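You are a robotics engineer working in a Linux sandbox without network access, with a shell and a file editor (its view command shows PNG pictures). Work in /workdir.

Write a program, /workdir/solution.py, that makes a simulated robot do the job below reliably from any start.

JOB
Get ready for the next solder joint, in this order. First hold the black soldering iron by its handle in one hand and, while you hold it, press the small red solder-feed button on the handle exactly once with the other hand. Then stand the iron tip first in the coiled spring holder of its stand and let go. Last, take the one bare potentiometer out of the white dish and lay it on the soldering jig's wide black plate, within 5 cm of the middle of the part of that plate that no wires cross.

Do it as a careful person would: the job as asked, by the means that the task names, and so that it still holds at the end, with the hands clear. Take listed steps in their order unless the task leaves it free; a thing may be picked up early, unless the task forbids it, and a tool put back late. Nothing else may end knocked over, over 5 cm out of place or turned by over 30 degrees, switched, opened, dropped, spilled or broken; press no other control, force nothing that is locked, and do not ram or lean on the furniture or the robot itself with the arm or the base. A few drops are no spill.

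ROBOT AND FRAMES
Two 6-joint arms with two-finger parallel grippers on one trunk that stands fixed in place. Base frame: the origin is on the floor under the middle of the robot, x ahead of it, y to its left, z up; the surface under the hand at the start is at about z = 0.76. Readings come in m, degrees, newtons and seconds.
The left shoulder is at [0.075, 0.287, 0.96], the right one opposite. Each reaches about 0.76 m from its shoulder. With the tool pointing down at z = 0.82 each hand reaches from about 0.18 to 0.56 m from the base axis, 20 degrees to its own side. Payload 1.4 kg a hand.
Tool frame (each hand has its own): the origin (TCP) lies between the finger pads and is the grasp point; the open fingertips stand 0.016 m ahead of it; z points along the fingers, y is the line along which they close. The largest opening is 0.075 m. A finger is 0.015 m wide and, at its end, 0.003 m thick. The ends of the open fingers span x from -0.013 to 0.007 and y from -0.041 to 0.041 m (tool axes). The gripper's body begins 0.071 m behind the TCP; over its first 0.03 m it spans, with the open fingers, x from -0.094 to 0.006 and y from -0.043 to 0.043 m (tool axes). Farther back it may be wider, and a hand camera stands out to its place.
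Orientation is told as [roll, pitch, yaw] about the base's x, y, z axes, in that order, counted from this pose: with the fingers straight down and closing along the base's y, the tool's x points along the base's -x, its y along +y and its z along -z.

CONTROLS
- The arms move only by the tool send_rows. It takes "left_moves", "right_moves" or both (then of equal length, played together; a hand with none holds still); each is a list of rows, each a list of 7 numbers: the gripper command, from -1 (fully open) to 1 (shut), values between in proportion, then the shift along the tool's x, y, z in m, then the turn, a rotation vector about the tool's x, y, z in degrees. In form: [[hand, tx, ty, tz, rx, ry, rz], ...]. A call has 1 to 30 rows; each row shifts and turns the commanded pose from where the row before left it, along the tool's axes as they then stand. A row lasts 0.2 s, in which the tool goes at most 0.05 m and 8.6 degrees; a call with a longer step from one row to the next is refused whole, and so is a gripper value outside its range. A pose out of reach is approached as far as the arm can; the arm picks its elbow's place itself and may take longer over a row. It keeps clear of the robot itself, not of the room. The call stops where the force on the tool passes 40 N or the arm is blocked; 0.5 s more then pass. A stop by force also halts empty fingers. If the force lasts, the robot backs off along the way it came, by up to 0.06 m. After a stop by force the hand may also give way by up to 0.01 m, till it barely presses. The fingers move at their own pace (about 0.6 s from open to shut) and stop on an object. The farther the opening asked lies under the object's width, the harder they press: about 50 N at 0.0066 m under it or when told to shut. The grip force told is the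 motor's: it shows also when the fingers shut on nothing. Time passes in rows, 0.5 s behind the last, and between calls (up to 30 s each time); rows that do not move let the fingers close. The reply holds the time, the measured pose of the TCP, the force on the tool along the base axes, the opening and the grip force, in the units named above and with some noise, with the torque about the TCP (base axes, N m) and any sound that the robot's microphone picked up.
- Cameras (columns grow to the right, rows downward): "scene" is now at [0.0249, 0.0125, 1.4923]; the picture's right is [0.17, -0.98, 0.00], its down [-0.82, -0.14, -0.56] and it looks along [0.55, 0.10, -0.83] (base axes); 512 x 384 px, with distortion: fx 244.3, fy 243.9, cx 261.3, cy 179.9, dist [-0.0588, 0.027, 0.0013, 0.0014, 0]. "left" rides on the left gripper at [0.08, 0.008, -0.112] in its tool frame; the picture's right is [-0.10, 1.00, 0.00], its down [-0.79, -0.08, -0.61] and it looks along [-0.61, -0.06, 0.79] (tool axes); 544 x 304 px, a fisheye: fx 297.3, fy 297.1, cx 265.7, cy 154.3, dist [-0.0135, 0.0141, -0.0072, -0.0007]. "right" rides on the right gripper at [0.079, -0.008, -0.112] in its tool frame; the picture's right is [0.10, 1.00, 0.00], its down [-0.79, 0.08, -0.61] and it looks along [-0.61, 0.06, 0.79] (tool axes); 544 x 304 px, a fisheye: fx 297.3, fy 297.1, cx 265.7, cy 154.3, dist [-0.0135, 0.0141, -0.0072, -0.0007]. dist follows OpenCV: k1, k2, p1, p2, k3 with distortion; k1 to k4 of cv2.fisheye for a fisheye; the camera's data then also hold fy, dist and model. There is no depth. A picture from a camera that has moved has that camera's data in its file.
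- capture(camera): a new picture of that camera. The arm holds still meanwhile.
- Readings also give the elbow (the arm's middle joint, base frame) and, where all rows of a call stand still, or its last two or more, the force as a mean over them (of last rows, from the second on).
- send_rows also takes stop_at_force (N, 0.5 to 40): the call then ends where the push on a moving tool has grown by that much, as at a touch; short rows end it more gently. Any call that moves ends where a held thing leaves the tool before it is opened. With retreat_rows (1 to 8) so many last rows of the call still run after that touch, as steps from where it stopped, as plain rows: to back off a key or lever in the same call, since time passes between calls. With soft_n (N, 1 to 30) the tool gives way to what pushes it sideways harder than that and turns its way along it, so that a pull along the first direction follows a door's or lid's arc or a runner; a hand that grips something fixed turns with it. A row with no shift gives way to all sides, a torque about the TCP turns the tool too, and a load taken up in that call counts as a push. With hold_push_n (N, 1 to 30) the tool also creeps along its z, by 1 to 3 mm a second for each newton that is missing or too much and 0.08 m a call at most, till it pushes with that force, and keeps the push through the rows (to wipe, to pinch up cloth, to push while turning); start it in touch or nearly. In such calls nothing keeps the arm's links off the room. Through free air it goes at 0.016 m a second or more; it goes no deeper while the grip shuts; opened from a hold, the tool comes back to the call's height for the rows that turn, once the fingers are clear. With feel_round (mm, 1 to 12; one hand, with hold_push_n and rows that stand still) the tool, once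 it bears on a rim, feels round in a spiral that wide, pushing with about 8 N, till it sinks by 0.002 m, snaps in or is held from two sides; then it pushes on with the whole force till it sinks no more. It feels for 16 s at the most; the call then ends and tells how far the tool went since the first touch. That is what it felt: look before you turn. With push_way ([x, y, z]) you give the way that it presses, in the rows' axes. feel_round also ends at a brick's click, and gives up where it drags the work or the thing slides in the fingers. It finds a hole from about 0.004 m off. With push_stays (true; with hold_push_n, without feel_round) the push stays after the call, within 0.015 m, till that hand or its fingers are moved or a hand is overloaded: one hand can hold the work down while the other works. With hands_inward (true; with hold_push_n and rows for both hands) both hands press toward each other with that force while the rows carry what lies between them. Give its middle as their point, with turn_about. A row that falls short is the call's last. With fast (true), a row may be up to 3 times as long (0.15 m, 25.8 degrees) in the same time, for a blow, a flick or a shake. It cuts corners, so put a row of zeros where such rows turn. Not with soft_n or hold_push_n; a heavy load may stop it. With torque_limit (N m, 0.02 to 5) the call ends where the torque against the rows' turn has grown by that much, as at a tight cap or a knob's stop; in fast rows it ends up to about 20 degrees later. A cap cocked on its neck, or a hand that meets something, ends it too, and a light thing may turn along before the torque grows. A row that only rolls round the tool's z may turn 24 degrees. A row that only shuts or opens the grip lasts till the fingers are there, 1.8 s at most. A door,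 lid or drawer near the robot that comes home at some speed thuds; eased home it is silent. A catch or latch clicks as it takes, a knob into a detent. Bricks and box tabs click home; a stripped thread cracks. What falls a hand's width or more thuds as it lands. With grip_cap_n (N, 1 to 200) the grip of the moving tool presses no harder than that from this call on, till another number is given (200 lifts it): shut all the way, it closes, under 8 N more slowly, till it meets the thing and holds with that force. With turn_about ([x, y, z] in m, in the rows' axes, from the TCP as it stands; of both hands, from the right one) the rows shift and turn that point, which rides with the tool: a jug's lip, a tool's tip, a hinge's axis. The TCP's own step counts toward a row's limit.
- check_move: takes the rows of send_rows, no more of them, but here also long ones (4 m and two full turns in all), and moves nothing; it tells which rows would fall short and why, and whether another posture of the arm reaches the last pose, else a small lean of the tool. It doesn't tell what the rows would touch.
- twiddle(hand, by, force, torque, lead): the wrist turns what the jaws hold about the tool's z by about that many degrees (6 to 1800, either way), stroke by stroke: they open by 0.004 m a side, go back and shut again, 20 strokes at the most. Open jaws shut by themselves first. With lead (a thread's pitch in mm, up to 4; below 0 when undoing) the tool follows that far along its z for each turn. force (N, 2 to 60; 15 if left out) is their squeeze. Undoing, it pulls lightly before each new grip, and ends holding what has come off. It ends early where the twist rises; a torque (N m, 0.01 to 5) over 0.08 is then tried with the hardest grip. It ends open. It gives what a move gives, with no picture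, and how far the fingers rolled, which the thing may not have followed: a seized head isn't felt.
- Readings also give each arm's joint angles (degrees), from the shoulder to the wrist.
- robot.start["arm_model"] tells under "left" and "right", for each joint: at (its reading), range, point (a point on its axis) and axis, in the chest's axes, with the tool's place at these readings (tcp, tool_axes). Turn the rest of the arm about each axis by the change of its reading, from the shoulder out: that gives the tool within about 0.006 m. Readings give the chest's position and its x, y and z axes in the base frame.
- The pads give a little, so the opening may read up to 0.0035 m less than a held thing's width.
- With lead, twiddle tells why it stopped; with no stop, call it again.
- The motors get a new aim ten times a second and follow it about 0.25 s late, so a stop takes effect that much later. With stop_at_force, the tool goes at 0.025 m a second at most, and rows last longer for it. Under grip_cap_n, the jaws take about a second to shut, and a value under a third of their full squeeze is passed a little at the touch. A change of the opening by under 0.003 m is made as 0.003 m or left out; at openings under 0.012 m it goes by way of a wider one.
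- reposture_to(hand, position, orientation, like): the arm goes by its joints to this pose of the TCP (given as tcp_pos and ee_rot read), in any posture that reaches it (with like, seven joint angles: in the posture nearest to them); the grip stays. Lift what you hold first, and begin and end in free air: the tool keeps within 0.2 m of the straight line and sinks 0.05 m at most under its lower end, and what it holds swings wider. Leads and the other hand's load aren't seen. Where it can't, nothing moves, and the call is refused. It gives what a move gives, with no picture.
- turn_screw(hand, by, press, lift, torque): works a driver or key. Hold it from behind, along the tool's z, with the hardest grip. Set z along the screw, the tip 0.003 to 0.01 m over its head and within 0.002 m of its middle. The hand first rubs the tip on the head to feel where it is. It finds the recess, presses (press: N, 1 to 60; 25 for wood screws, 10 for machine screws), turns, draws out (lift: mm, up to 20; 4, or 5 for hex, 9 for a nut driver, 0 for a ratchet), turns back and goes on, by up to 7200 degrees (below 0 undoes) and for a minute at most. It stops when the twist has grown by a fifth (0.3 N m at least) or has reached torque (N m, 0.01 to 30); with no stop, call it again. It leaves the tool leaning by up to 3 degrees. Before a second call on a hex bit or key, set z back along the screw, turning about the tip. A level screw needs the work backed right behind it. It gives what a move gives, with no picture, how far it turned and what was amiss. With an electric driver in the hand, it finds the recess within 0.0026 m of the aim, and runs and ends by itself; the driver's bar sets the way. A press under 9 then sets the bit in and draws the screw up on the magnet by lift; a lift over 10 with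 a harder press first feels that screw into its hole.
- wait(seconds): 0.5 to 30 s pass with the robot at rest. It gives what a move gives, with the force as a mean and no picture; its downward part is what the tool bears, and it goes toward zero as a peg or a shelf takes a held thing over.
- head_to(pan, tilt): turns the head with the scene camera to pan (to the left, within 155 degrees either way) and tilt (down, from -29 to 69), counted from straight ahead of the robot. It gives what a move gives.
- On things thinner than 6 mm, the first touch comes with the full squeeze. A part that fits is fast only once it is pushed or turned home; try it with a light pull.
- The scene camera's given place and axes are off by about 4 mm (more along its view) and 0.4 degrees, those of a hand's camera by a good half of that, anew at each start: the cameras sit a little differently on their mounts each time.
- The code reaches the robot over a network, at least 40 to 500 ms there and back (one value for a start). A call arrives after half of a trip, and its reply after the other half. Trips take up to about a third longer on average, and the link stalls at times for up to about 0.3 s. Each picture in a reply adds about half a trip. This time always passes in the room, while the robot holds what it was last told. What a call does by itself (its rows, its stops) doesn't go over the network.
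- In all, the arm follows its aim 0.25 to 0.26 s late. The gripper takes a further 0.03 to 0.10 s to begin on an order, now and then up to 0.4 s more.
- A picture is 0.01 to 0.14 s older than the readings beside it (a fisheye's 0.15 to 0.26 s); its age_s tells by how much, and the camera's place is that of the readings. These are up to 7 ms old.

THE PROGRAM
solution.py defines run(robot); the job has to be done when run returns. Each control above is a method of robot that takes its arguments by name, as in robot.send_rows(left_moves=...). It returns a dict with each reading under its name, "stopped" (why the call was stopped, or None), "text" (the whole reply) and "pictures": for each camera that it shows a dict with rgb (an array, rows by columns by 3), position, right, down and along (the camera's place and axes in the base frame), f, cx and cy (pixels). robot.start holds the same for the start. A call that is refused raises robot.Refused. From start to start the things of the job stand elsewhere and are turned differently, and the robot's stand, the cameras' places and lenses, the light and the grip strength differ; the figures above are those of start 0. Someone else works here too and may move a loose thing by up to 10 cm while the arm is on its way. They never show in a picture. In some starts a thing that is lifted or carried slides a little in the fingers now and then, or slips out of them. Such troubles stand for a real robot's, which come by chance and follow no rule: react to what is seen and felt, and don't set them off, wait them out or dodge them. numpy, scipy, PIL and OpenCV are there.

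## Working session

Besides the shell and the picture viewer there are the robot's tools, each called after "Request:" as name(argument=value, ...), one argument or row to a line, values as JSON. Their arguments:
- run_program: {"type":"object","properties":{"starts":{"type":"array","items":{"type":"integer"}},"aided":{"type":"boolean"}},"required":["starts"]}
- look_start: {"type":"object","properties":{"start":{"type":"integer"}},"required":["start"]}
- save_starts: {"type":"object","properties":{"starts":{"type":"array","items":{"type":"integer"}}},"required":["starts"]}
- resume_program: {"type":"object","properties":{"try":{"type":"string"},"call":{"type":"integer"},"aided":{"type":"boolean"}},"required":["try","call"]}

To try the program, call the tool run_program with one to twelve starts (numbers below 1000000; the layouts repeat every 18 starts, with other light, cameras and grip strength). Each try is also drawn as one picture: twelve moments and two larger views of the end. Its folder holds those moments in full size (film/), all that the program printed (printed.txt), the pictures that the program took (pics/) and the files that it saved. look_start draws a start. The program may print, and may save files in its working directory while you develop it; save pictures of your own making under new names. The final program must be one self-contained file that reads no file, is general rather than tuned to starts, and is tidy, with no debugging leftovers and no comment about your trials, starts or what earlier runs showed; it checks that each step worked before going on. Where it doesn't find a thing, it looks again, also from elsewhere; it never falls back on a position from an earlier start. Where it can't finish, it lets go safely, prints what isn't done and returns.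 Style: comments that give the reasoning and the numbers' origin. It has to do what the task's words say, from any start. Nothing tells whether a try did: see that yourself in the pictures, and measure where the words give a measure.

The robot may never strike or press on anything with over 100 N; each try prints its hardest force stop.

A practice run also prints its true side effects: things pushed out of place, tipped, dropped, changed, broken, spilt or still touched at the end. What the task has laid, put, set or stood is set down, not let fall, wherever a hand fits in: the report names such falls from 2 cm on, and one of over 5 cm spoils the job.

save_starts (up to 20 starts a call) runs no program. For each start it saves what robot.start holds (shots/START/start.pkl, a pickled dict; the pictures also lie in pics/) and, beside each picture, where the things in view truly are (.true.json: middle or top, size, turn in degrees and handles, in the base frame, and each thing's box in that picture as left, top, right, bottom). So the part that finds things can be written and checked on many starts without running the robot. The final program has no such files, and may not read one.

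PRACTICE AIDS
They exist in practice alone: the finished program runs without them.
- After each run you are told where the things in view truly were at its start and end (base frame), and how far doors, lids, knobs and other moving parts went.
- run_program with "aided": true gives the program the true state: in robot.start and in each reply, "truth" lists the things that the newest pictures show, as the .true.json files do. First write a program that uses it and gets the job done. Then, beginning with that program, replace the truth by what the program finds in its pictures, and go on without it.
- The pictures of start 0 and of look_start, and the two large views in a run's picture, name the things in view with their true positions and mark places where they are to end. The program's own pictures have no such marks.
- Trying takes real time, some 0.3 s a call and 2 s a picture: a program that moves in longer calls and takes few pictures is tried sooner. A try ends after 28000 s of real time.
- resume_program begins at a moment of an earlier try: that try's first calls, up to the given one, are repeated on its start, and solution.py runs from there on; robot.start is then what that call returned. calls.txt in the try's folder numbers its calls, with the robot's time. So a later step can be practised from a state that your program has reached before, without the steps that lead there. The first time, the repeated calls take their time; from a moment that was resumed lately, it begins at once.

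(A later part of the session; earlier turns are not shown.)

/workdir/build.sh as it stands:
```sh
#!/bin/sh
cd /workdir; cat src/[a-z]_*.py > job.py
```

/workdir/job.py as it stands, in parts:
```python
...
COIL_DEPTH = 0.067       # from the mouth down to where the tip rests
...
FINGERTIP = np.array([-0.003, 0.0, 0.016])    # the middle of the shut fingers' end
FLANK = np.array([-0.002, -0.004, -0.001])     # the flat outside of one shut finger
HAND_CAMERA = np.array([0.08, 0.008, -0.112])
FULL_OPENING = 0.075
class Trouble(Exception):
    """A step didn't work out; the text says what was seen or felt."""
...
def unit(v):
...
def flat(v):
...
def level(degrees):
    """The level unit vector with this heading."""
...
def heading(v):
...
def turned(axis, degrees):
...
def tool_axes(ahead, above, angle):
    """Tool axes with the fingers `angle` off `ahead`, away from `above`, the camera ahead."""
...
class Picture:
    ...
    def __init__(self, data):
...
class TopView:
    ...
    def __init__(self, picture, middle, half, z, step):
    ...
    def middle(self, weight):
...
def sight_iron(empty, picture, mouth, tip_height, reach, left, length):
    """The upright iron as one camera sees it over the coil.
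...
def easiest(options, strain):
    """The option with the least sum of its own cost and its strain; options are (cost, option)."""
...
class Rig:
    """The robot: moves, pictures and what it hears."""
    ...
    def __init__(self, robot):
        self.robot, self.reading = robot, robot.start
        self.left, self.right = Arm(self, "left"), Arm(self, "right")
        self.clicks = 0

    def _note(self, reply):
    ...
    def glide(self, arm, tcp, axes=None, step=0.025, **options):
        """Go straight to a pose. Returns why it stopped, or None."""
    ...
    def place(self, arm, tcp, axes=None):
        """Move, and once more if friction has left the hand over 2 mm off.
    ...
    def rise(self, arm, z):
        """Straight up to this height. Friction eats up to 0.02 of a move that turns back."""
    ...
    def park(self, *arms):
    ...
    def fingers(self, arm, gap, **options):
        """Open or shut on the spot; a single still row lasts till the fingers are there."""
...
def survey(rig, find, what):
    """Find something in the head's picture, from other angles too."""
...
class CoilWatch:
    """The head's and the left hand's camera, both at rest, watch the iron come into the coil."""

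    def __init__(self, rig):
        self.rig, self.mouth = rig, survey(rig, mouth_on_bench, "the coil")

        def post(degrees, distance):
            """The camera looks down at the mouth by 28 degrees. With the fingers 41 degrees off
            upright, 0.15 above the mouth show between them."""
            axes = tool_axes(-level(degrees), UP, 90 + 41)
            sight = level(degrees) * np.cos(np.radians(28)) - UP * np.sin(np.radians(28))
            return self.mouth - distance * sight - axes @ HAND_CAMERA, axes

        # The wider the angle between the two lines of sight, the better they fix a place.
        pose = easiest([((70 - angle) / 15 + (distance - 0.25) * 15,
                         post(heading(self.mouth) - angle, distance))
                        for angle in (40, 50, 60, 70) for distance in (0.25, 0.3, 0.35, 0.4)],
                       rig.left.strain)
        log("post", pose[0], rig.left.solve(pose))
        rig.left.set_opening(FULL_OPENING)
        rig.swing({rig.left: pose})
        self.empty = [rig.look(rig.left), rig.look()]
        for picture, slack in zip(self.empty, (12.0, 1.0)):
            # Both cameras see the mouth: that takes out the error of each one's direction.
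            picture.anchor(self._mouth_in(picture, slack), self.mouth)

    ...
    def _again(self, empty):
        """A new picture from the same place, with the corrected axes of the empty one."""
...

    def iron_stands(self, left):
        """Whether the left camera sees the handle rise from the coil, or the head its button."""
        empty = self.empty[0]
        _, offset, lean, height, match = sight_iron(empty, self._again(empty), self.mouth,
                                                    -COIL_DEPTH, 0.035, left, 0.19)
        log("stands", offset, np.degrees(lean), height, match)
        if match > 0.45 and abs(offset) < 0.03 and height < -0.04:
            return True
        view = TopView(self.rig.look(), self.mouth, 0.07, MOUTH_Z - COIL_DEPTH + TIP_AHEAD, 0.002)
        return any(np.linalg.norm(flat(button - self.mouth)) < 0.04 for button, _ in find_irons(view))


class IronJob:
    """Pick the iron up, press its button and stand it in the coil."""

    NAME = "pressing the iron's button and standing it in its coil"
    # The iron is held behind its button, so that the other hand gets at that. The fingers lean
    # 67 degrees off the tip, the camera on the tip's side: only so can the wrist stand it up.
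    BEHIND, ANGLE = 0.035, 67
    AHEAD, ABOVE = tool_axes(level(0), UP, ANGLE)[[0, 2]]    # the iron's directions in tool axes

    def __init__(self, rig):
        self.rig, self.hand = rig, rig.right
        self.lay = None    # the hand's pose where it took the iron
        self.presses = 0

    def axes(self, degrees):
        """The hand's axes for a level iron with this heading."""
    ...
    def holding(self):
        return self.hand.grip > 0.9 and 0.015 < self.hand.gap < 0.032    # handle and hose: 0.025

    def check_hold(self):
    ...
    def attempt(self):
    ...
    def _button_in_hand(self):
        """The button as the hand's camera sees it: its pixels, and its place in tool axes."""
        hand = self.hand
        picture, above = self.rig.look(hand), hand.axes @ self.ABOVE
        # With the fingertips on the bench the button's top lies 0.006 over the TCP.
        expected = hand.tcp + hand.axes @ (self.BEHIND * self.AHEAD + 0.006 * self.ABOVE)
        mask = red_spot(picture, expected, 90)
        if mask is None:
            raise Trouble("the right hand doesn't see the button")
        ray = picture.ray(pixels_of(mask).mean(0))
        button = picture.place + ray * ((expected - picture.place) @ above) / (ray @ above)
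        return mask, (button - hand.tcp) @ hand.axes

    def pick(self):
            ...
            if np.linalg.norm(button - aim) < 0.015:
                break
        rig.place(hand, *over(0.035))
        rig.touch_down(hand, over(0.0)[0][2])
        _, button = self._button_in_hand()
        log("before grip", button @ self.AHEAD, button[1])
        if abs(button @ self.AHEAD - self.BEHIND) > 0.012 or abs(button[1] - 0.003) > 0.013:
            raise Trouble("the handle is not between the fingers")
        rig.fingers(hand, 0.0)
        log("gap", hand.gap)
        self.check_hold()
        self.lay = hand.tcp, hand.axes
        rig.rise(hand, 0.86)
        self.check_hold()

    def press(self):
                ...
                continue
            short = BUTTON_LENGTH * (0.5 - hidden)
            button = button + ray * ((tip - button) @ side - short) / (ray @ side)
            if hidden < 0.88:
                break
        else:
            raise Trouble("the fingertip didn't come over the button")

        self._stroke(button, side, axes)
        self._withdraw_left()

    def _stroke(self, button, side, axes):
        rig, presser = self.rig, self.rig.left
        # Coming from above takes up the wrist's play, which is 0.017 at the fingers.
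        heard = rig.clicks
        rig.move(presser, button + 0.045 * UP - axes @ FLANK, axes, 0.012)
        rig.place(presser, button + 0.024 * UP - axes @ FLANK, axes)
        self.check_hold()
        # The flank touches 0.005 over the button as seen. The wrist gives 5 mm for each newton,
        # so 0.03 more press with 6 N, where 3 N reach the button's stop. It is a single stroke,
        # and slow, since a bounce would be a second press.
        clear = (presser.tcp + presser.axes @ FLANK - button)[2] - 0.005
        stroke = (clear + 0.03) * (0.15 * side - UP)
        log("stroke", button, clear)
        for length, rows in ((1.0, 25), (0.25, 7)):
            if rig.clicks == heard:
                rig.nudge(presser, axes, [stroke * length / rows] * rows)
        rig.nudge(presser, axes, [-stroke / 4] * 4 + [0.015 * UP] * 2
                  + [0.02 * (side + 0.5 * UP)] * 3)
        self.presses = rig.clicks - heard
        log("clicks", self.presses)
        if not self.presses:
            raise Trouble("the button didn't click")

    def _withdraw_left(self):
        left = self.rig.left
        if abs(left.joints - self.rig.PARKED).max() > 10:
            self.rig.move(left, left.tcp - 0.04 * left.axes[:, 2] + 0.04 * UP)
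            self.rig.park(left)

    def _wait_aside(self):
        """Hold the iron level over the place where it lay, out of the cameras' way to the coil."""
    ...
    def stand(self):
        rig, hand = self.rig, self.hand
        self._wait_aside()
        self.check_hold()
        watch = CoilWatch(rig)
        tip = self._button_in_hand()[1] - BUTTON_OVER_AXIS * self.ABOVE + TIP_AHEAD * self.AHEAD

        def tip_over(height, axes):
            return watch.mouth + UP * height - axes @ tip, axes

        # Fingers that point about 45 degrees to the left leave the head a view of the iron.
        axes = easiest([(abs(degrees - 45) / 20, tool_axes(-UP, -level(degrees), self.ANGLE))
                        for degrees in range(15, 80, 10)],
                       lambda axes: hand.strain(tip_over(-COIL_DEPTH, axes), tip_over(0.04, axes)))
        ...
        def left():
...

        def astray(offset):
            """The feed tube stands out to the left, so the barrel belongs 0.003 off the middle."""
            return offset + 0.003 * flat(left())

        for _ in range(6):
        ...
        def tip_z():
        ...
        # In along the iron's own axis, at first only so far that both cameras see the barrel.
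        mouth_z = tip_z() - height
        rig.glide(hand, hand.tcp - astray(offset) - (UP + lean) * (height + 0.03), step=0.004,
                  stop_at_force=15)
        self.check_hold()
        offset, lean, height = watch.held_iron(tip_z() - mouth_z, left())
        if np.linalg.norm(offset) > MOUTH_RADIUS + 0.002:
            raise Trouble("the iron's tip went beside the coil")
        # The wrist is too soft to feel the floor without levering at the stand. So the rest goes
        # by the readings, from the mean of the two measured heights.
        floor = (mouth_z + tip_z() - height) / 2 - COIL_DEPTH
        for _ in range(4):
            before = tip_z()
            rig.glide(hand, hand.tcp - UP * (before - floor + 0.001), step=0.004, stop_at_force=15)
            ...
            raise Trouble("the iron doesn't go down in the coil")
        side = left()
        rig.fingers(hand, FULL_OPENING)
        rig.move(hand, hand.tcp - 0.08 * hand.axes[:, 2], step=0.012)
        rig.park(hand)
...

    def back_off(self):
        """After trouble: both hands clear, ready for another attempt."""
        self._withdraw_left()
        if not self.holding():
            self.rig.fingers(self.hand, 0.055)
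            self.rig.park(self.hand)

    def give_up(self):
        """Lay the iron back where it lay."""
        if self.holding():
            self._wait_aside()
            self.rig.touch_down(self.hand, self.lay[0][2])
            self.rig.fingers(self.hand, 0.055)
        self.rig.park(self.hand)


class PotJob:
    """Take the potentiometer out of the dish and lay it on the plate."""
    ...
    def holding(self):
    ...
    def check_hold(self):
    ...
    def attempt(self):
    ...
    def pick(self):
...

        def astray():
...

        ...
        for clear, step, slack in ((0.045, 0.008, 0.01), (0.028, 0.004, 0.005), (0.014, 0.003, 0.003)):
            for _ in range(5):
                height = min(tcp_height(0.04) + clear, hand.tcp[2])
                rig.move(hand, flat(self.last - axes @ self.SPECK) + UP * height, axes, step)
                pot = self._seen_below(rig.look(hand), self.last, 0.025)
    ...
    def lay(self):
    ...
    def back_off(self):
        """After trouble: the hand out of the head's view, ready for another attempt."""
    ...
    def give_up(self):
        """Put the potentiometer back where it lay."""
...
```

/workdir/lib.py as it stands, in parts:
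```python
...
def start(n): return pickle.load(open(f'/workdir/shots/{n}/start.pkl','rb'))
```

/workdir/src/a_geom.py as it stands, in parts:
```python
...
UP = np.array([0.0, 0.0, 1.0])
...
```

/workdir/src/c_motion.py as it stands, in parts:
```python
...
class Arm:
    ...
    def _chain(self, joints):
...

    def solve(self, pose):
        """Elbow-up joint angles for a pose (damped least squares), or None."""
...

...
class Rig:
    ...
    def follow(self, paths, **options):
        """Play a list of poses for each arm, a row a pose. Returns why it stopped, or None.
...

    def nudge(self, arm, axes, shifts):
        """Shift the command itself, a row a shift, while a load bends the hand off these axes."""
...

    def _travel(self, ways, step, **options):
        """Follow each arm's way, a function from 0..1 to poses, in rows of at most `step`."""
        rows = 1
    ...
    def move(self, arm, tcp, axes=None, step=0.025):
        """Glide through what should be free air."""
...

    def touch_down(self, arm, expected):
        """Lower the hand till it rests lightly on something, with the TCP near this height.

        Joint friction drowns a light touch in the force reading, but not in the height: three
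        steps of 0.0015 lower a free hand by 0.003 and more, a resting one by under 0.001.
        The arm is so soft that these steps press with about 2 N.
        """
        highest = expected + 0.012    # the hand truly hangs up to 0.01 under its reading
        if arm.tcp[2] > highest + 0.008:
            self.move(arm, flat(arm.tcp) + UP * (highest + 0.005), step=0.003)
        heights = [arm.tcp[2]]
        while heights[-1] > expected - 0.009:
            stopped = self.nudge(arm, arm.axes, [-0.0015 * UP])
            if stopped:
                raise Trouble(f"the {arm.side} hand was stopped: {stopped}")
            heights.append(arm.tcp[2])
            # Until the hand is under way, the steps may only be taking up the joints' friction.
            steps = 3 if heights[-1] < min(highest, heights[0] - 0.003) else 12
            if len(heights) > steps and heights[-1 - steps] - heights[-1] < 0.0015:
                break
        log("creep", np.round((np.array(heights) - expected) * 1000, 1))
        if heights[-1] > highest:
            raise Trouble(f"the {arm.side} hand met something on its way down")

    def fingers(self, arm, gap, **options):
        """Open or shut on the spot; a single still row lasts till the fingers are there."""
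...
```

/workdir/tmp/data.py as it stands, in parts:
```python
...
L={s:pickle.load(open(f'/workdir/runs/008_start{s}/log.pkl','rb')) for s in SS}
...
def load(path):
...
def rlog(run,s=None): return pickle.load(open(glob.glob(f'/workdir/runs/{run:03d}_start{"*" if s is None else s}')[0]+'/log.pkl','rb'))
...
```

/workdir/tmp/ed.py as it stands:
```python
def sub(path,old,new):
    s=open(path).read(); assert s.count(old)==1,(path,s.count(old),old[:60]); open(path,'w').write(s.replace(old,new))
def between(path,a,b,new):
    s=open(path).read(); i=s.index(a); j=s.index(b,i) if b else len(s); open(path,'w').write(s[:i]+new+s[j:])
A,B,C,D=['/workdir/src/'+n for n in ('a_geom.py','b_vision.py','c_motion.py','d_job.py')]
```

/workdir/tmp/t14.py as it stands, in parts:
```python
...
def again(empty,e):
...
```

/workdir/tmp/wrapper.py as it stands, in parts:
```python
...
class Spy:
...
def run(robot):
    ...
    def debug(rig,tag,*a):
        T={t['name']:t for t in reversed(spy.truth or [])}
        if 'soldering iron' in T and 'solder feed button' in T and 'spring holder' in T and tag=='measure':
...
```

```bash
cd /workdir/tmp; cat > e1.py <<'E'
from ed import *
sub(C,'''    def solve(self, pose):''','''    def tipped(self, pose, drop):
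        """The pose after the wrist's pitch joint alone has lowered the TCP by `drop`."""
        _, _, points, directions = self._chain(self.joints)
        tcp, axes = pose
        lever, hinge = (axes @ (v @ self.axes) for v in (self.tcp - points[3], directions[3]))
        turn = turned(hinge, np.degrees(-drop / np.cross(hinge, lever)[2]))
        return tcp - lever + turn @ lever, turn @ axes

    def solve(self, pose):''')
between(C,'    def nudge(self','    def _travel','''    def tip(self, arm, drop, rows):
        """Lower the hand by its wrist's pitch joint alone, or raise it if `drop` is below 0."""
        pose = arm.tcp, arm.axes
        return self.follow({arm: [arm.tipped(pose, drop * (k + 1) / rows) for k in range(rows)]})

''')
between(C,'    def touch_down','    def fingers','''    def touch_down(self, arm, expected):
        """Lower the hand till it rests lightly on something, with the TCP near this height.

        Joint friction drowns a light touch in the force reading, but not in the height: asked
        to sink by 0.0045, a free hand does so by 0.002 and more, a resting one by under 0.001.
        The arm is so soft that this presses with about 2 N.
        """
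        highest = expected + 0.012    # the hand truly hangs up to 0.01 under its reading
        if arm.tcp[2] > highest + 0.008:
            self.move(arm, flat(arm.tcp) + UP * (highest + 0.005), step=0.003)
        heights = [arm.tcp[2]]    # one for each 0.0015 asked
        while heights[-1] > expected - 0.009:
            steps = 2 if heights[-1] > highest + 0.001 else 1
            self.move(arm, arm.tcp - 0.0015 * steps * UP)
            heights += [arm.tcp[2]] * steps
            # Until the hand is under way, the steps may only be taking up the joints' friction.
            back = 3 if heights[-1] < min(highest, heights[0] - 0.003) else 12
            if len(heights) > back + 1 and heights[-1 - back] - heights[-1] < 0.0015:
                break
        log("creep", np.round((np.array(heights) - expected) * 1000, 1))
        if heights[-1] > highest:
            raise Trouble(f"the {arm.side} hand met something on its way down")

''')
E
grep -n "def move" -A6 ../src/c_motion.py | head -8; grep -n nudge ../src/*.py
```

```text
170:    def move(self, arm, tcp, axes=None, step=0.025):
171-        """Glide through what should be free air."""
172-        stopped = self.glide(arm, tcp, axes, step)
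173-        if stopped:
174-            raise Trouble(f"the {arm.side} hand was stopped: {stopped}")
175-
176-    def place(self, arm, tcp, axes=None):
../src/c_motion.py:144:    def nudge(self, arm, axes, shifts):
../src/c_motion.py:227:            stopped = self.nudge(arm, arm.axes, [-0.0015 * UP])
../src/d_job.py:290:                rig.nudge(presser, axes, [stroke * length / rows] * rows)
../src/d_job.py:291:        rig.nudge(presser, axes, [-stroke / 4] * 4 + [0.015 * UP] * 2
```

```bash
cd /workdir/tmp; cat > e1.py <<'E'
from ed import *
sub(C,'''    def solve(self, pose):''','''    def tipped(self, pose, drop):
        """The pose after the wrist's pitch joint alone has lowered the TCP by `drop`."""
        _, _, points, directions = self._chain(self.joints)
        tcp, axes = pose
        lever, hinge = (axes @ (v @ self.axes) for v in (self.tcp - points[3], directions[3]))
        turn = turned(hinge, np.degrees(-drop / np.cross(hinge, lever)[2]))
        return tcp - lever + turn @ lever, turn @ axes

    def solve(self, pose):''')
between(C,'    def nudge(self','    def _travel','''    def tip(self, arm, drop, rows):
        """Lower the hand by its wrist's pitch joint alone, or raise it if `drop` is below 0."""
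        pose = arm.tcp, arm.axes
        return self.follow({arm: [arm.tipped(pose, drop * (k + 1) / rows) for k in range(rows)]})

''')
between(C,'    def touch_down','    def fingers','''    def touch_down(self, arm, expected):
        """Lower the hand till it rests lightly on something, with the TCP near this height.

        Joint friction drowns a light touch in the force reading, but not in the height: two
        steps of 0.0022 lower a free hand by 0.002 and more, a resting one by under 0.001.
        The arm is so soft that these steps press with about 2 N.
        """
        highest = expected + 0.012    # the hand truly hangs up to 0.01 under its reading
        if arm.tcp[2] > highest + 0.008:
            self.move(arm, flat(arm.tcp) + UP * (highest + 0.005), step=0.003)
        heights = [arm.tcp[2]]
        while heights[-1] > expected - 0.009:
            self.move(arm, arm.tcp - 0.0022 * UP)
            heights.append(arm.tcp[2])
            # Until the hand is under way, the steps may only be taking up the joints' friction.
            steps = 2 if heights[-1] < min(highest, heights[0] - 0.003) else 8
            if len(heights) > steps and heights[-1 - steps] - heights[-1] < 0.0014:
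                break
        log("creep", np.round((np.array(heights) - expected) * 1000, 1))
        if heights[-1] > highest:
            raise Trouble(f"the {arm.side} hand met something on its way down")

''')

between(D,'    def __init__(self, rig):\n        self.rig, self.mouth','        log("post"','''    def __init__(self, rig, room):
        """The left fingers keep `room` (m) from the head's line of sight to the coil."""
        self.rig, self.mouth = rig, survey(rig, mouth_on_bench, "the coil")
        aside = unit(np.cross(UP, self.mouth - rig.head))

        def post(degrees, distance):
            """The camera looks down at the mouth by 28 degrees. With the fingers 41 degrees off
            upright, 0.15 above the mouth show between them."""
            axes = tool_axes(-level(degrees), UP, 90 + 41)
            sight = level(degrees) * np.cos(np.radians(28)) - UP * np.sin(np.radians(28))
            return self.mouth - distance * sight - axes @ HAND_CAMERA, axes

        def strain(pose):
            ends = pose[0] + (FINGERTIP + np.outer([-1, 1], [0, 0.041, 0])) @ pose[1].T
            return rig.left.strain(pose) if min((ends - self.mouth) @ aside) > room else np.inf

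        # The wider the angle between the two lines of sight, the better they fix a place.
        pose = easiest([((70 - angle) / 15 + (distance - 0.25) * 15,
                         post(heading(self.mouth) - angle, distance))
                        for angle in (40, 45, 50, 60, 70)
                        for distance in (0.25, 0.275, 0.3, 0.35, 0.4)], strain)
''')
sub(C,'''        self.clicks = 0
''','''        self.head = np.array(robot.start["pictures"]["scene"]["position"])
        self.clicks = 0
''')
between(D,'    def iron_stands','\n\nclass IronJob','''    def iron_stands(self, left):
        """Whether a camera sees the handle rise from the coil. One is enough, since the other
        may have it before something black."""
        for empty in self.empty[::-1]:
            _, offset, lean, height, match = sight_iron(empty, self._again(empty), self.mouth,
                                                        -COIL_DEPTH, 0.02, left, 0.19)
            log("stands", offset, np.degrees(lean), height, match)
            if match > 0.5 and abs(offset) < 0.03:
                return True
        return False
''')
sub(D,'''        self.presses = 0

''','''        self.gripped = False
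        self.presses = 0
        self.room = 0.025  # for the watch on the coil: its radius and the left hand's error

''')
sub(D,'''        return self.hand.grip > 0.9 and 0.015 < self.hand.gap < 0.032    # handle and hose: 0.025''',
'''        return self.gripped and 0.015 < self.hand.gap < 0.032    # handle and hose: 0.025''')
sub(D,'''        if mask is None:
            raise Trouble("the right hand doesn't see the button")
''','''        if mask is None:
            self.gripped = False    # fingers that don't shut may only have caught the hose
            raise Trouble("the right hand doesn't see the button")
''')
sub(D,'''        rig.fingers(hand, 0.0)
        log("gap", hand.gap)
        self.check_hold()
        self.lay = hand.tcp, hand.axes
        rig.rise(hand, 0.86)
''','''        rig.fingers(hand, 0.0)
        log("gap", hand.gap)
        self.gripped, self.lay = True, (hand.tcp, hand.axes)
        self.check_hold()
        rig.rise(hand, 0.86)
''')
between(D,'    def _stroke','    def _withdraw_left','''    def _stroke(self, button, axes):
        """One press, made by the wrist's pitch joint alone.

        A wrist that is pushed back by the button gives way in jerks, and the button springs out
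        and clicks again. A wrist that does the pushing is kept from going back by its friction.
        """
        rig, presser = self.rig, self.rig.left
        heard = rig.clicks
        touch = button + 0.005 * UP - axes @ FLANK, axes    # the button is seen by its side
        rig.place(presser, *presser.tipped(touch, -0.02))
        self.check_hold()
        # The button is at its stop when the wrist is told 0.012 past the touch; the rest is for
        # play and error. At 0.014 m/s the hand doesn't bounce off it.
        drop = presser.tcp[2] - touch[0][2] + 0.028
        log("stroke", button, drop)
        rig.tip(presser, drop, 17)
        if rig.clicks == heard:
            rig.tip(presser, 0.012, 5)
        rig.tip(presser, -drop - 0.012, 5)
        self.presses = rig.clicks - heard
        log("clicks", self.presses)
        if not self.presses:
            raise Trouble("the button didn't click")

''')
sub(D,'self._stroke(button, side, axes)','self._stroke(button, axes)')
sub(D,'''            self.rig.move(left, left.tcp - 0.04 * left.axes[:, 2] + 0.04 * UP)
''','''            self.rig.move(left, left.tcp - 0.08 * left.axes[:, 2] + 0.05 * UP)
''')
sub(D,'''        watch = CoilWatch(rig)
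''','''        self.room += 0.015    # so that a further attempt looks from elsewhere
        watch = CoilWatch(rig, self.room - 0.015)
''')
sub(D,'''        def astray(offset):
            """The feed tube stands out to the left, so the barrel belongs 0.003 off the middle."""
            return offset + 0.003 * flat(left())
''','''        def astray(offset, shunned=0.003):
            """The feed tube stands out to the left, so the barrel belongs right of the middle."""
            return offset + shunned * flat(left())
''')
between(D,'        # The wrist is too soft to feel the floor','        side = left()','''        # The wrist is too soft to feel the floor without levering at the loose stand. So the rest
        # goes by the readings, from the mean of the two measured heights. The hose's nut reaches
        # 0.016 to the left, and passes the rim with the barrel 0.005 right of the middle.
        floor = (mouth_z + tip_z() - height) / 2 - COIL_DEPTH
        rig.glide(hand, hand.tcp - astray(offset, 0.005) - UP * (tip_z() - floor) / 3, step=0.004,
                  stop_at_force=15)
        rig.glide(hand, hand.tcp - UP * (tip_z() - floor), step=0.004, stop_at_force=15)
        log("short", tip_z() - floor, rig.reading["right_wrist_force"])
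        self.rig.debug("short")
        self.check_hold()
        # If the nut does rest on the rim, 0.014 short, it slides in as soon as the iron is free.
        if tip_z() > floor + 0.02:
            raise Trouble("the iron doesn't go down in the coil")
''')
sub(D,'''        rig.fingers(hand, FULL_OPENING)
        rig.move(hand, hand.tcp - 0.08''','''        self.gripped = False
        rig.fingers(hand, FULL_OPENING)
        rig.move(hand, hand.tcp - 0.08''')
between(D,'    def back_off(self):\n        """After trouble: both','    def give_up(self):\n        """Lay the iron','''    def back_off(self):
        """After trouble: both hands clear, ready for another attempt."""
        rig, hand = self.rig, self.hand
        self._withdraw_left()
        if self.holding():
            return
        self.gripped = False
        if hand.grip > 0.9 and hand.gap > 0.003 and hand.tcp[2] > self.lay[0][2] + 0.05:
            # What is still caught is let go low, yet with the fingers clear of a lying button.
            self._wait_aside()
            rig.move(hand, self.lay[0] + 0.04 * UP, step=0.008)
        rig.fingers(hand, FULL_OPENING)
        rig.park(hand)

''')
sub(D,'for _ in range(5):\n        try:\n            return job','for _ in range(7):\n        try:\n            return job')
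E
python e1.py && cd .. && ./build.sh && python -c "import job" && cat > tmp/lab.py <<'E'

# press lab: appended to the wrapper
_run=run
from job import *
run=_run
class Lab(IronJob):
    def _stroke(self, button, axes):
        rig, presser, holder = self.rig, self.rig.left, self.hand
        rng=np.random.default_rng(int(button[0]*1e5)); rel=(button-holder.tcp)@holder.axes; home=holder.tcp,holder.axes
        job.log('joints',presser.joints,holder.joints)
        for k in range(10):
            rows=(17,30,10)[k%3]
            off=np.zeros(2) if k==0 else rng.uniform(-0.004,0.004,2)
            b=holder.tcp+holder.axes@rel+off[0]*axes[:,0]+off[1]*unit(flat(axes[:,2]))
            touch = b + 0.005 * UP - axes @ FLANK, axes
            c0=rig.clicks
            rig.place(presser, *presser.tipped(touch, -0.02)); self.check_hold()
            drop = presser.tcp[2] - touch[0][2] + 0.028; z0=holder.tcp; c1=rig.clicks
            rig.tip(presser, drop, rows); c2=rig.clicks; z1=holder.tcp; l1=presser.tcp
            r=rig.robot.capture(camera='right'); now=[t['now'] for t in r['truth'] if t['name']=='solder feed button']
            rig.tip(presser, -drop - 0.012, 5); c3=rig.clicks
            job.log('stroke',rows,(off*1000).round(1),'clicks',c1-c0,c2-c1,c3-c2,now,'right',((z1-z0)*1000).round(1),'left',((l1-touch[0])*1000).round(1),round(drop*1000),'after',round((presser.tcp-touch[0])[2]*1000))
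            if k<9:
                d=rng.uniform(-0.015,0.015,3)*[1,1,0]
                rig.follow({holder:[(home[0]+d-0.015*UP,home[1])]*2+[(home[0]+d/2-0.008*UP,home[1]),(home[0]-0.002*UP,home[1])]})
        self.presses=1
job.IronJob=Lab
job.PotJob.attempt=lambda self: None
E
python - <<'E'
s=open('/workdir/tmp/wrapper.py').read()
s=s.replace("""        T={t['name']""","""        if tag=='short' and spy.truth: spy.capture(camera='scene'); tag='measure'
        T={t['name']""")
open('/workdir/tmp/wrapper.py','w').write(s)
E
cat tmp/wrapper.py tmp/lab.py > solution.py; python -c "import solution"; cd tmp; cat > t1.py <<'E'
from data import *
class R: start=pickle.load(open('/workdir/shots/0/start.pkl','rb'))
rig=Rig(R); L=rig.left
rig.reading=rlog(22,44)[19]['read']
p=L.tipped((L.tcp,L.axes),0.02); print(p[0]-L.tcp,L.solve(p)-L.solve((L.tcp,L.axes)),rig.head)
E
python t1.py
```

```text
[-0.003  0.008 -0.02 ] [-0.002 -0.044  0.095  6.045 -0.006 -0.012] [0.025 0.013 1.492]
```

```bash
cd /workdir; ls; wc -l src/*.py solution.py job.py; cat tmp/wrapper.py; cat tmp/lab.py
```

```text
__pycache__
build.sh
job.py
lib.py
mot.py
pics
runs
shots
solution.py
src
start0
tmp
tools.py
v
   147 src/a_geom.py
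   326 src/b_vision.py
   265 src/c_motion.py
   614 src/d_job.py
    62 solution.py
  1352 job.py
  2766 total
# dev wrapper: runs job.py with logging
import sys, pickle, traceback; sys.path.insert(0,'/workdir')
import numpy as np, job
np.set_printoptions(precision=4,suppress=True,linewidth=200)
class Spy:
    def __init__(s,robot): s._r=robot; s.start=robot.start; s.Refused=robot.Refused; s.last=robot.start; s.log=[]; s.truth=None; s.n=0; s.out=open('dev.txt','w'); s.npic=0
    def __getattr__(s,name):
        def call(**kw):
            r=getattr(s._r,name)(**kw); s.n+=1
            if name=='capture':
                c=kw['camera']; s.truth=r.get('truth')
                s.log.append(dict(cam=c,pic=r['pictures'][c],read={k:v for k,v in s.last.items() if k not in('pictures','arm_model','truth','text')},truth=s.truth,call=s.n,tag=''))
            else:
                s.last=r
                x=[l for l in r['text'].split('\n') if 'heard' in l]
                if x or r['stopped']: s.say('  *',r['stopped'] or '',x)
            return r
        return call
    def say(s,*a):
        print(f'[c{s.n} p{len(s.log)-1} t{s.last["clock"]}]',*[f'{v:.4g}' if isinstance(v,float) else v for v in a],file=s.out,flush=True)
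        if s.log and not s.log[-1]['tag']: s.log[-1]['tag']=str(a[0])
def run(robot):
    spy=Spy(robot); job.log=spy.say; job.print=spy.say
    def debug(rig,tag,*a):
        if tag=='short' and spy.truth: spy.capture(camera='scene'); tag='measure'
        T={t['name']:t for t in reversed(spy.truth or [])}
        if 'soldering iron' in T and 'solder feed button' in T and 'spring holder' in T and tag=='measure':
            i,u=T['soldering iron'],T['solder feed button']; n=-job.unit(u['axis']); B=np.array(u['centre'])-0.011*n; t=B-np.array(i['handles'][0]); t=job.unit(t-n*(t@n))
            M=np.array(T['spring holder']['top'])+[0.002,0.001,0.065]; tip=B+0.114*t
            spy.say('   true ',((B+t*(M[2]-B[2])/t[2])-M)*1000,np.degrees(job.flat(t/t[2])),tip[2]-M[2])
    job.Rig.debug=debug
    try: job.run(spy)
    except Exception: spy.say(traceback.format_exc()); print('CRASH')
    finally: pickle.dump(spy.log,open('log.pkl','wb'))

# press lab: appended to the wrapper
_run=run
from job import *
run=_run
class Lab(IronJob):
    def _stroke(self, button, axes):
        rig, presser, holder = self.rig, self.rig.left, self.hand
        rng=np.random.default_rng(int(button[0]*1e5)); rel=(button-holder.tcp)@holder.axes; home=holder.tcp,holder.axes
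        job.log('joints',presser.joints,holder.joints)
        for k in range(10):
            rows=(17,30,10)[k%3]
            off=np.zeros(2) if k==0 else rng.uniform(-0.004,0.004,2)
            b=holder.tcp+holder.axes@rel+off[0]*axes[:,0]+off[1]*unit(flat(axes[:,2]))
            touch = b + 0.005 * UP - axes @ FLANK, axes
            c0=rig.clicks
            rig.place(presser, *presser.tipped(touch, -0.02)); self.check_hold()
            drop = presser.tcp[2] - touch[0][2] + 0.028; z0=holder.tcp; c1=rig.clicks
            rig.tip(presser, drop, rows); c2=rig.clicks; z1=holder.tcp; l1=presser.tcp
            r=rig.robot.capture(camera='right'); now=[t['now'] for t in r['truth'] if t['name']=='solder feed button']
            rig.tip(presser, -drop - 0.012, 5); c3=rig.clicks
            job.log('stroke',rows,(off*1000).round(1),'clicks',c1-c0,c2-c1,c3-c2,now,'right',((z1-z0)*1000).round(1),'left',((l1-touch[0])*1000).round(1),round(drop*1000),'after',round((presser.tcp-touch[0])[2]*1000))
            if k<9:
                d=rng.uniform(-0.015,0.015,3)*[1,1,0]
                rig.follow({holder:[(home[0]+d-0.015*UP,home[1])]*2+[(home[0]+d/2-0.008*UP,home[1]),(home[0]-0.002*UP,home[1])]})
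        self.presses=1
job.IronJob=Lab
job.PotJob.attempt=lambda self: None
```

```bash
cd /workdir; cat src/a_geom.py src/c_motion.py
```

```text
"""Get ready for the next solder joint.

The right hand picks the iron up, the left presses its feed button once, the right stands the
iron in its coil, and the left moves the potentiometer from the dish to the jig's plate.

The head camera is coarse but true, so it says roughly where things are. The hands truly lie
millimetres and degrees from their readings, so each fine step is measured with a hand camera,
between the very two things that have to meet.
"""
import contextlib
import copy

import cv2
import numpy as np
from scipy.spatial.transform import Rotation

UP = np.array([0.0, 0.0, 1.0])

# Sizes and heights of the things (m), measured on the bench, whose top is at 0.76.
BENCH_Z = 0.76
IRON_Z = 0.771           # the lying iron's axis
BUTTON_OVER_AXIS = 0.013
BUTTON_LENGTH = 0.014    # along the iron; it is 0.008 wide
TIP_AHEAD = 0.114        # from the button's middle to the tip
MOUTH_Z = 0.842          # the coil's top turn
MOUTH_RADIUS = 0.013
COIL_DEPTH = 0.067       # from the mouth down to where the tip rests
POT_Z = 0.773            # the middle of the potentiometer's can, which is 0.014 wide
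DISH_Z = 0.763           # the dish's floor
PLATE_Z = 0.779

# The robot's hands, in tool axes.
FINGERTIP = np.array([-0.003, 0.0, 0.016])    # the middle of the shut fingers' end
FLANK = np.array([-0.002, -0.004, -0.001])     # the flat outside of one shut finger
HAND_CAMERA = np.array([0.08, 0.008, -0.112])
FULL_OPENING = 0.075


class Trouble(Exception):
    """A step didn't work out; the text says what was seen or felt."""


# ---------------------------------------------------------------------------- geometry

def unit(v):
    v = np.asarray(v, float)
    return v / np.linalg.norm(v, axis=-1, keepdims=True)


def flat(v):
    return np.asarray(v, float) * [1, 1, 0]


def level(degrees):
    """The level unit vector with this heading."""
    return np.array([np.cos(np.radians(degrees)), np.sin(np.radians(degrees)), 0.0])


def heading(v):
    return np.degrees(np.arctan2(v[1], v[0]))


def turned(axis, degrees):
    return cv2.Rodrigues(unit(axis) * np.radians(degrees))[0]


def turn_between(a, b):
    """The rotation vector (degrees, in a's axes) that takes orientation a to b."""
    return Rotation.from_matrix(a.T @ b).as_rotvec(degrees=True)


def tool_axes(ahead, above, angle):
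    """Tool axes with the fingers `angle` off `ahead`, away from `above`, the camera ahead."""
    c, s = np.cos(np.radians(angle)), np.sin(np.radians(angle))
    x, z = s * ahead + c * above, c * ahead - s * above
    return np.column_stack([x, np.cross(z, x), z])


class Picture:
    """A picture with its camera's lens and place."""

    def __init__(self, data):
        self.rgb = np.asarray(data["rgb"], np.float32)
        self.place = np.array(data["position"], float)
        self.axes = np.array([data["right"], data["down"], data["along"]], float).T
        self.focal = np.array([data["f"], data["fy"]])
        self.centre = np.array([data["cx"], data["cy"]])
        self.dist = np.array(data["dist"], float)
        self.fisheye = data["model"] == "fisheye"
        self.free = np.ones(self.rgb.shape[:2], np.float32)

    def hide_hand(self, tcp, axes, gap):
        """Mark the pixels that the camera's own fingers and gripper body fill."""
        for side in (-1, 1):
            # A finger is a wedge, from its end to the gripper's body; 2 mm are added all round.
            corners = [(x, side * (gap / 2 + y), z) for z, xs, ys in (
                (0.019, (-0.012, 0.007), (-0.002, 0.006)),
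                (-0.055, (-0.05, 0.007), (-0.002, 0.034))) for x in xs for y in ys]
            outline = self.pixel(tcp + np.array(corners) @ axes.T)
            cv2.fillConvexPoly(self.free, cv2.convexHull(np.int32(outline)), 0)
        self.free[int(self.pixel(tcp + axes @ [0, 0, -0.055])[1]):, 80:-80] = 0

    def _bend(self, ideal):
        """The lens: ideal image coordinates (angles, for a fisheye) to distorted ones."""
        a, b = ideal[..., 0], ideal[..., 1]
        r2 = a * a + b * b
        if self.fisheye:
            return ideal * np.polyval([*self.dist[::-1], 1], r2)[..., None]
        k1, k2, p1, p2, k3 = self.dist
        gain = np.polyval([k3, k2, k1, 1], r2)
        return np.stack([a * gain + 2 * p1 * a * b + p2 * (r2 + 2 * a * a),
                         b * gain + 2 * p2 * a * b + p1 * (r2 + 2 * b * b)], -1)

    def pixel(self, points):
        seen = (np.asarray(points, float) - self.place) @ self.axes
        across, depth = seen[..., :2], seen[..., 2:]
        if self.fisheye:
            radius = np.linalg.norm(across, axis=-1, keepdims=True) + 1e-12
            ideal = across * np.arctan2(radius, depth) / radius
        else:
            ideal = across / np.maximum(depth, 1e-3)
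        return self._bend(ideal) * self.focal + self.centre

    def ray(self, pixels):
        bent = (np.asarray(pixels, float) - self.centre) / self.focal
        ideal = bent.copy()
        for _ in range(8):
            ideal += bent - self._bend(ideal)
        radius = np.linalg.norm(ideal, axis=-1, keepdims=True) + 1e-12
        depth = radius / np.tan(radius) if self.fisheye else np.ones_like(radius)
        return unit(np.concatenate([ideal, depth], -1)) @ self.axes.T

    def at_height(self, pixels, z):
        """Where the pixels' rays meet the level z."""
        ray = self.ray(pixels)
        return self.place + ray * (z - self.place[2]) / ray[..., 2:]

    def anchor(self, seen_at, true_place):
        """Turn the camera's axes so that what it sees at one place comes to lie at the other."""
        seen, true = unit(seen_at - self.place), unit(true_place - self.place)
        self.axes = cv2.Rodrigues(np.cross(seen, true))[0] @ self.axes

    def sample(self, points):
        """The colours at a grid of points, and how freely each is seen (0 to 1)."""
        at = np.clip(self.pixel(points), -9, 9999).astype(np.float32)
        return [cv2.remap(image, at[..., 0], at[..., 1], cv2.INTER_LINEAR)
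                for image in (self.rgb, self.free)]


# ------------------------------------------------------------------------------ motion

class Arm:
    """One arm: its latest readings and its kinematics. A pose is (TCP, tool axes)."""

    JOINTS = [0, 1, 3, 4, 5, 6]    # the third of the seven readings is a dummy

    def __init__(self, rig, side):
        self.rig, self.side = rig, side
        self.grip = -1.0
        model = rig.reading["arm_model"][side]
        chest = np.array(rig.reading["chest position"])
        self.zero, self.limits, points, directions = (
            np.array(model[key], float)[self.JOINTS] for key in ("at", "range", "point", "axis"))
        self.points, self.directions = points + chest, unit(directions)
        self.rest = (np.array(model["tcp"]) + chest,
                     Rotation.from_matrix(np.array(model["tool_axes"]).T).as_matrix())

    def _read(self, name):
        return np.array(self.rig.reading[f"{self.side}_{name}"], float)

    @property
    def tcp(self):
        return self._read("tcp_pos")

    @property
    def axes(self):
        turn = Rotation.from_euler("xyz", self._read("ee_rot"), degrees=True)
        return turn.as_matrix() @ np.diag([-1.0, 1.0, -1.0])

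    @property
    def gap(self):
        return float(self._read("finger_gap"))

    @property
    def joints(self):
        return self._read("joint angles")[self.JOINTS]

    def set_opening(self, gap):
        """The opening that the following rows ask for; 0 shuts the fingers."""
        self.grip = 1 - 2 * gap / FULL_OPENING

    def _chain(self, joints):
        turn, shift, points, directions = np.eye(3), np.zeros(3), [], []
        for point, direction, angle in zip(self.points, self.directions, joints - self.zero):
            points.append(turn @ point + shift)
            directions.append(turn @ direction)
            own = turned(direction, angle)
            turn, shift = turn @ own, shift + turn @ (point - own @ point)
        return turn @ self.rest[0] + shift, turn @ self.rest[1], np.array(points), np.array(directions)

    def pose_at(self, joints):
        return self._chain(joints)[:2]

    def tipped(self, pose, drop):
        """The pose after the wrist's pitch joint alone has lowered the TCP by `drop`."""
        _, _, points, directions = self._chain(self.joints)
        tcp, axes = pose
        lever, hinge = (axes @ (v @ self.axes) for v in (self.tcp - points[3], directions[3]))
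        turn = turned(hinge, np.degrees(-drop / np.cross(hinge, lever)[2]))
        return tcp - lever + turn @ lever, turn @ axes

    def solve(self, pose):
        """Elbow-up joint angles for a pose (damped least squares), or None."""
        joints = np.array([10.0, 30.0, 90.0, 30.0, 90.0, 0.0])
        for _ in range(40):
            tcp, axes, points, directions = self._chain(joints)
            # A radian of turn weighs as 0.2 m, the hand's length.
            error = np.r_[pose[0] - tcp, 0.2 * cv2.Rodrigues(pose[1] @ axes.T)[0].ravel()]
            if np.linalg.norm(error) < 3e-4:
                return joints
            slope = np.r_[np.cross(directions, tcp - points).T, 0.2 * directions.T]
            step = np.linalg.solve(slope.T @ slope + 1e-4 * np.eye(6), slope.T @ error)
            step *= min(1.0, 0.4 / abs(step).max())
            joints = np.clip(joints + np.degrees(step), *(self.limits + [2, -2]).T)
        return None

    def strain(self, *poses):
        """0 for poses that are held at ease, more near a joint's end, infinite out of reach.

        With the elbow bent by under 60 degrees the arm hunts about its aim by up to 0.01 m.
        """
        worst = 0.0
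        for pose in poses:
            joints = self.solve(pose)
            if joints is None:
                return np.inf
            spare = abs(joints[:, None] - self.limits).min()
            worst = max(worst, max(65 - joints[2], 0) / 10 + max(12 - spare, 0) / 5)
        return worst


def easiest(options, strain):
    """The option with the least sum of its own cost and its strain; options are (cost, option)."""
    best, least = None, np.inf
    for cost, option in sorted(options, key=lambda pair: pair[0]):
        if cost >= least:
            break
        total = cost + strain(option)
        if total < least:
            best, least = option, total
    if best is None:
        raise Trouble("that place is out of reach")
    return best


class Rig:
    """The robot: moves, pictures and what it hears."""

    # Swung out to the sides and high, the arms leave the head a free view of the bench.
    PARKED = np.array([-45.0, 0.0, 100.0, 75.0, 90.0, 0.0])

    def __init__(self, robot):
        self.robot, self.reading = robot, robot.start
        self.left, self.right = Arm(self, "left"), Arm(self, "right")
        self.head = np.array(robot.start["pictures"]["scene"]["position"])
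        self.clicks = 0

    def _note(self, reply):
        self.reading = reply
        self.clicks += sum(line.count("click") for line in reply["text"].splitlines()
                           if "heard" in line)
        return reply["stopped"]

    def wait(self, seconds=0.5):
        self._note(self.robot.wait(seconds=seconds))

    def head_to(self, pan, tilt):
        if abs(np.array(self.reading["head pan, tilt"]) - [pan, tilt]).max() > 1:
            self._note(self.robot.head_to(pan=pan, tilt=tilt))

    def follow(self, paths, **options):
        """Play a list of poses for each arm, a row a pose. Returns why it stopped, or None.

        Rows are steps from the commanded pose. Counting them from the measured pose makes up
        for the arm's standing off its command.
        """
        moves = {}
        for arm, path in paths.items():
            path = [(arm.tcp, arm.axes), *path]
            moves[f"{arm.side}_moves"] = [
                [float(v) for v in (arm.grip, *a[1].T @ (b[0] - a[0]), *turn_between(a[1], b[1]))]
                for a, b in zip(path, path[1:])]
        for first in range(0, len(path) - 1, 30):
            part = {name: rows[first:first + 30] for name, rows in moves.items()}
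            stopped = self._note(self.robot.send_rows(**part, **options))
            if stopped:
                return stopped
        return None

    def tip(self, arm, drop, rows):
        """Lower the hand by its wrist's pitch joint alone, or raise it if `drop` is below 0."""
        pose = arm.tcp, arm.axes
        return self.follow({arm: [arm.tipped(pose, drop * (k + 1) / rows) for k in range(rows)]})

    def _travel(self, ways, step, **options):
        """Follow each arm's way, a function from 0..1 to poses, in rows of at most `step`."""
        rows = 1
        for way in ways.values():
            marks = [way(s) for s in np.linspace(0, 1, 21)]
            for a, b in zip(marks, marks[1:]):
                # 7 degrees a row stay under the limit of 8.6.
                need = max(np.linalg.norm(b[0] - a[0]) / step,
                           np.linalg.norm(turn_between(a[1], b[1])) / 7)
                rows = max(rows, int(np.ceil(20 * need)))
        return self.follow({arm: [way((k + 1) / rows) for k in range(rows)]
                            for arm, way in ways.items()}, **options)

    def glide(self, arm, tcp, axes=None, step=0.025, **options):
        """Go straight to a pose. Returns why it stopped, or None."""
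        here, now = arm.tcp, arm.axes
        turn = turn_between(now, now if axes is None else axes)
        return self._travel({arm: lambda s: (
            here + s * (tcp - here), now @ Rotation.from_rotvec(s * turn, degrees=True).as_matrix())},
            step, **options)

    def move(self, arm, tcp, axes=None, step=0.025):
        """Glide through what should be free air."""
        stopped = self.glide(arm, tcp, axes, step)
        if stopped:
            raise Trouble(f"the {arm.side} hand was stopped: {stopped}")

    def place(self, arm, tcp, axes=None):
        """Move, and once more if friction has left the hand over 2 mm off.

        The soft wrist overshoots quick steps by 0.005 and more, so these are slow.
        """
        axes = arm.axes if axes is None else axes
        self.move(arm, tcp, axes, 0.008)
        if np.linalg.norm(arm.tcp - tcp) > 0.002:
            self.move(arm, tcp, axes, 0.004)

    def swing(self, goals):
        """Take arms far, joint by joint, never dipping below the lower end of the way."""
        def way_of(arm, goal):
            start, end = arm.joints, goal if isinstance(goal, np.ndarray) else arm.solve(goal)
            if end is None:
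                raise Trouble(f"the {arm.side} hand can't reach that place")
            lowest = min(arm.tcp[2], arm.pose_at(end)[0][2])

            def way(s):
                tcp, axes = arm.pose_at(start + s * (end - start))
                return np.maximum(tcp, [-9, -9, lowest]), axes
            return way
        stopped = self._travel({arm: way_of(arm, goal) for arm, goal in goals.items()}, 0.035)
        if stopped:
            raise Trouble(f"the arms were stopped: {stopped}")

    def rise(self, arm, z):
        """Straight up to this height. Friction eats up to 0.02 of a move that turns back."""
        for _ in range(2):
            if arm.tcp[2] < z - 0.005:
                self.move(arm, flat(arm.tcp) + UP * z)

    def park(self, *arms):
        away = [arm for arm in arms if abs(arm.joints - self.PARKED).max() > 10]
        for arm in away:
            self.rise(arm, 0.89)    # the fingertips then clear the coil and the tape roll
        if away:
            self.swing({arm: self.PARKED for arm in away})

    def touch_down(self, arm, expected):
        """Lower the hand till it rests lightly on something, with the TCP near this height.

        Joint friction drowns a light touch in the force reading, but not in the height: two
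        steps of 0.0022 lower a free hand by 0.002 and more, a resting one by under 0.001.
        The arm is so soft that these steps press with about 2 N.
        """
        highest = expected + 0.012    # the hand truly hangs up to 0.01 under its reading
        if arm.tcp[2] > highest + 0.008:
            self.move(arm, flat(arm.tcp) + UP * (highest + 0.005), step=0.003)
        heights = [arm.tcp[2]]
        while heights[-1] > expected - 0.009:
            self.move(arm, arm.tcp - 0.0022 * UP)
            heights.append(arm.tcp[2])
            # Until the hand is under way, the steps may only be taking up the joints' friction.
            steps = 2 if heights[-1] < min(highest, heights[0] - 0.003) else 8
            if len(heights) > steps and heights[-1 - steps] - heights[-1] < 0.0014:
                break
        log("creep", np.round((np.array(heights) - expected) * 1000, 1))
        if heights[-1] > highest:
            raise Trouble(f"the {arm.side} hand met something on its way down")

    def fingers(self, arm, gap, **options):
        """Open or shut on the spot; a single still row lasts till the fingers are there."""
        arm.set_opening(gap)
        self.follow({arm: [(arm.tcp, arm.axes)]}, **options)

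    def look(self, arm=None):
        """A picture of the head or of a hand."""
        if arm is None:
            return Picture(self.robot.capture(camera="scene")["pictures"]["scene"])
        # A hand's picture is older than its pose and is far off it while the arm still creeps.
        # So it is only trusted when the one before shows the same.
        before = None
        for _ in range(8):
            picture = Picture(self.robot.capture(camera=arm.side)["pictures"][arm.side])
            picture.hide_hand(arm.tcp, arm.axes, arm.gap)
            if before is not None and np.median(np.hypot(*flow(before, picture).T)) < 2.0:
                break
            before = picture
            self.wait()
        return picture
```

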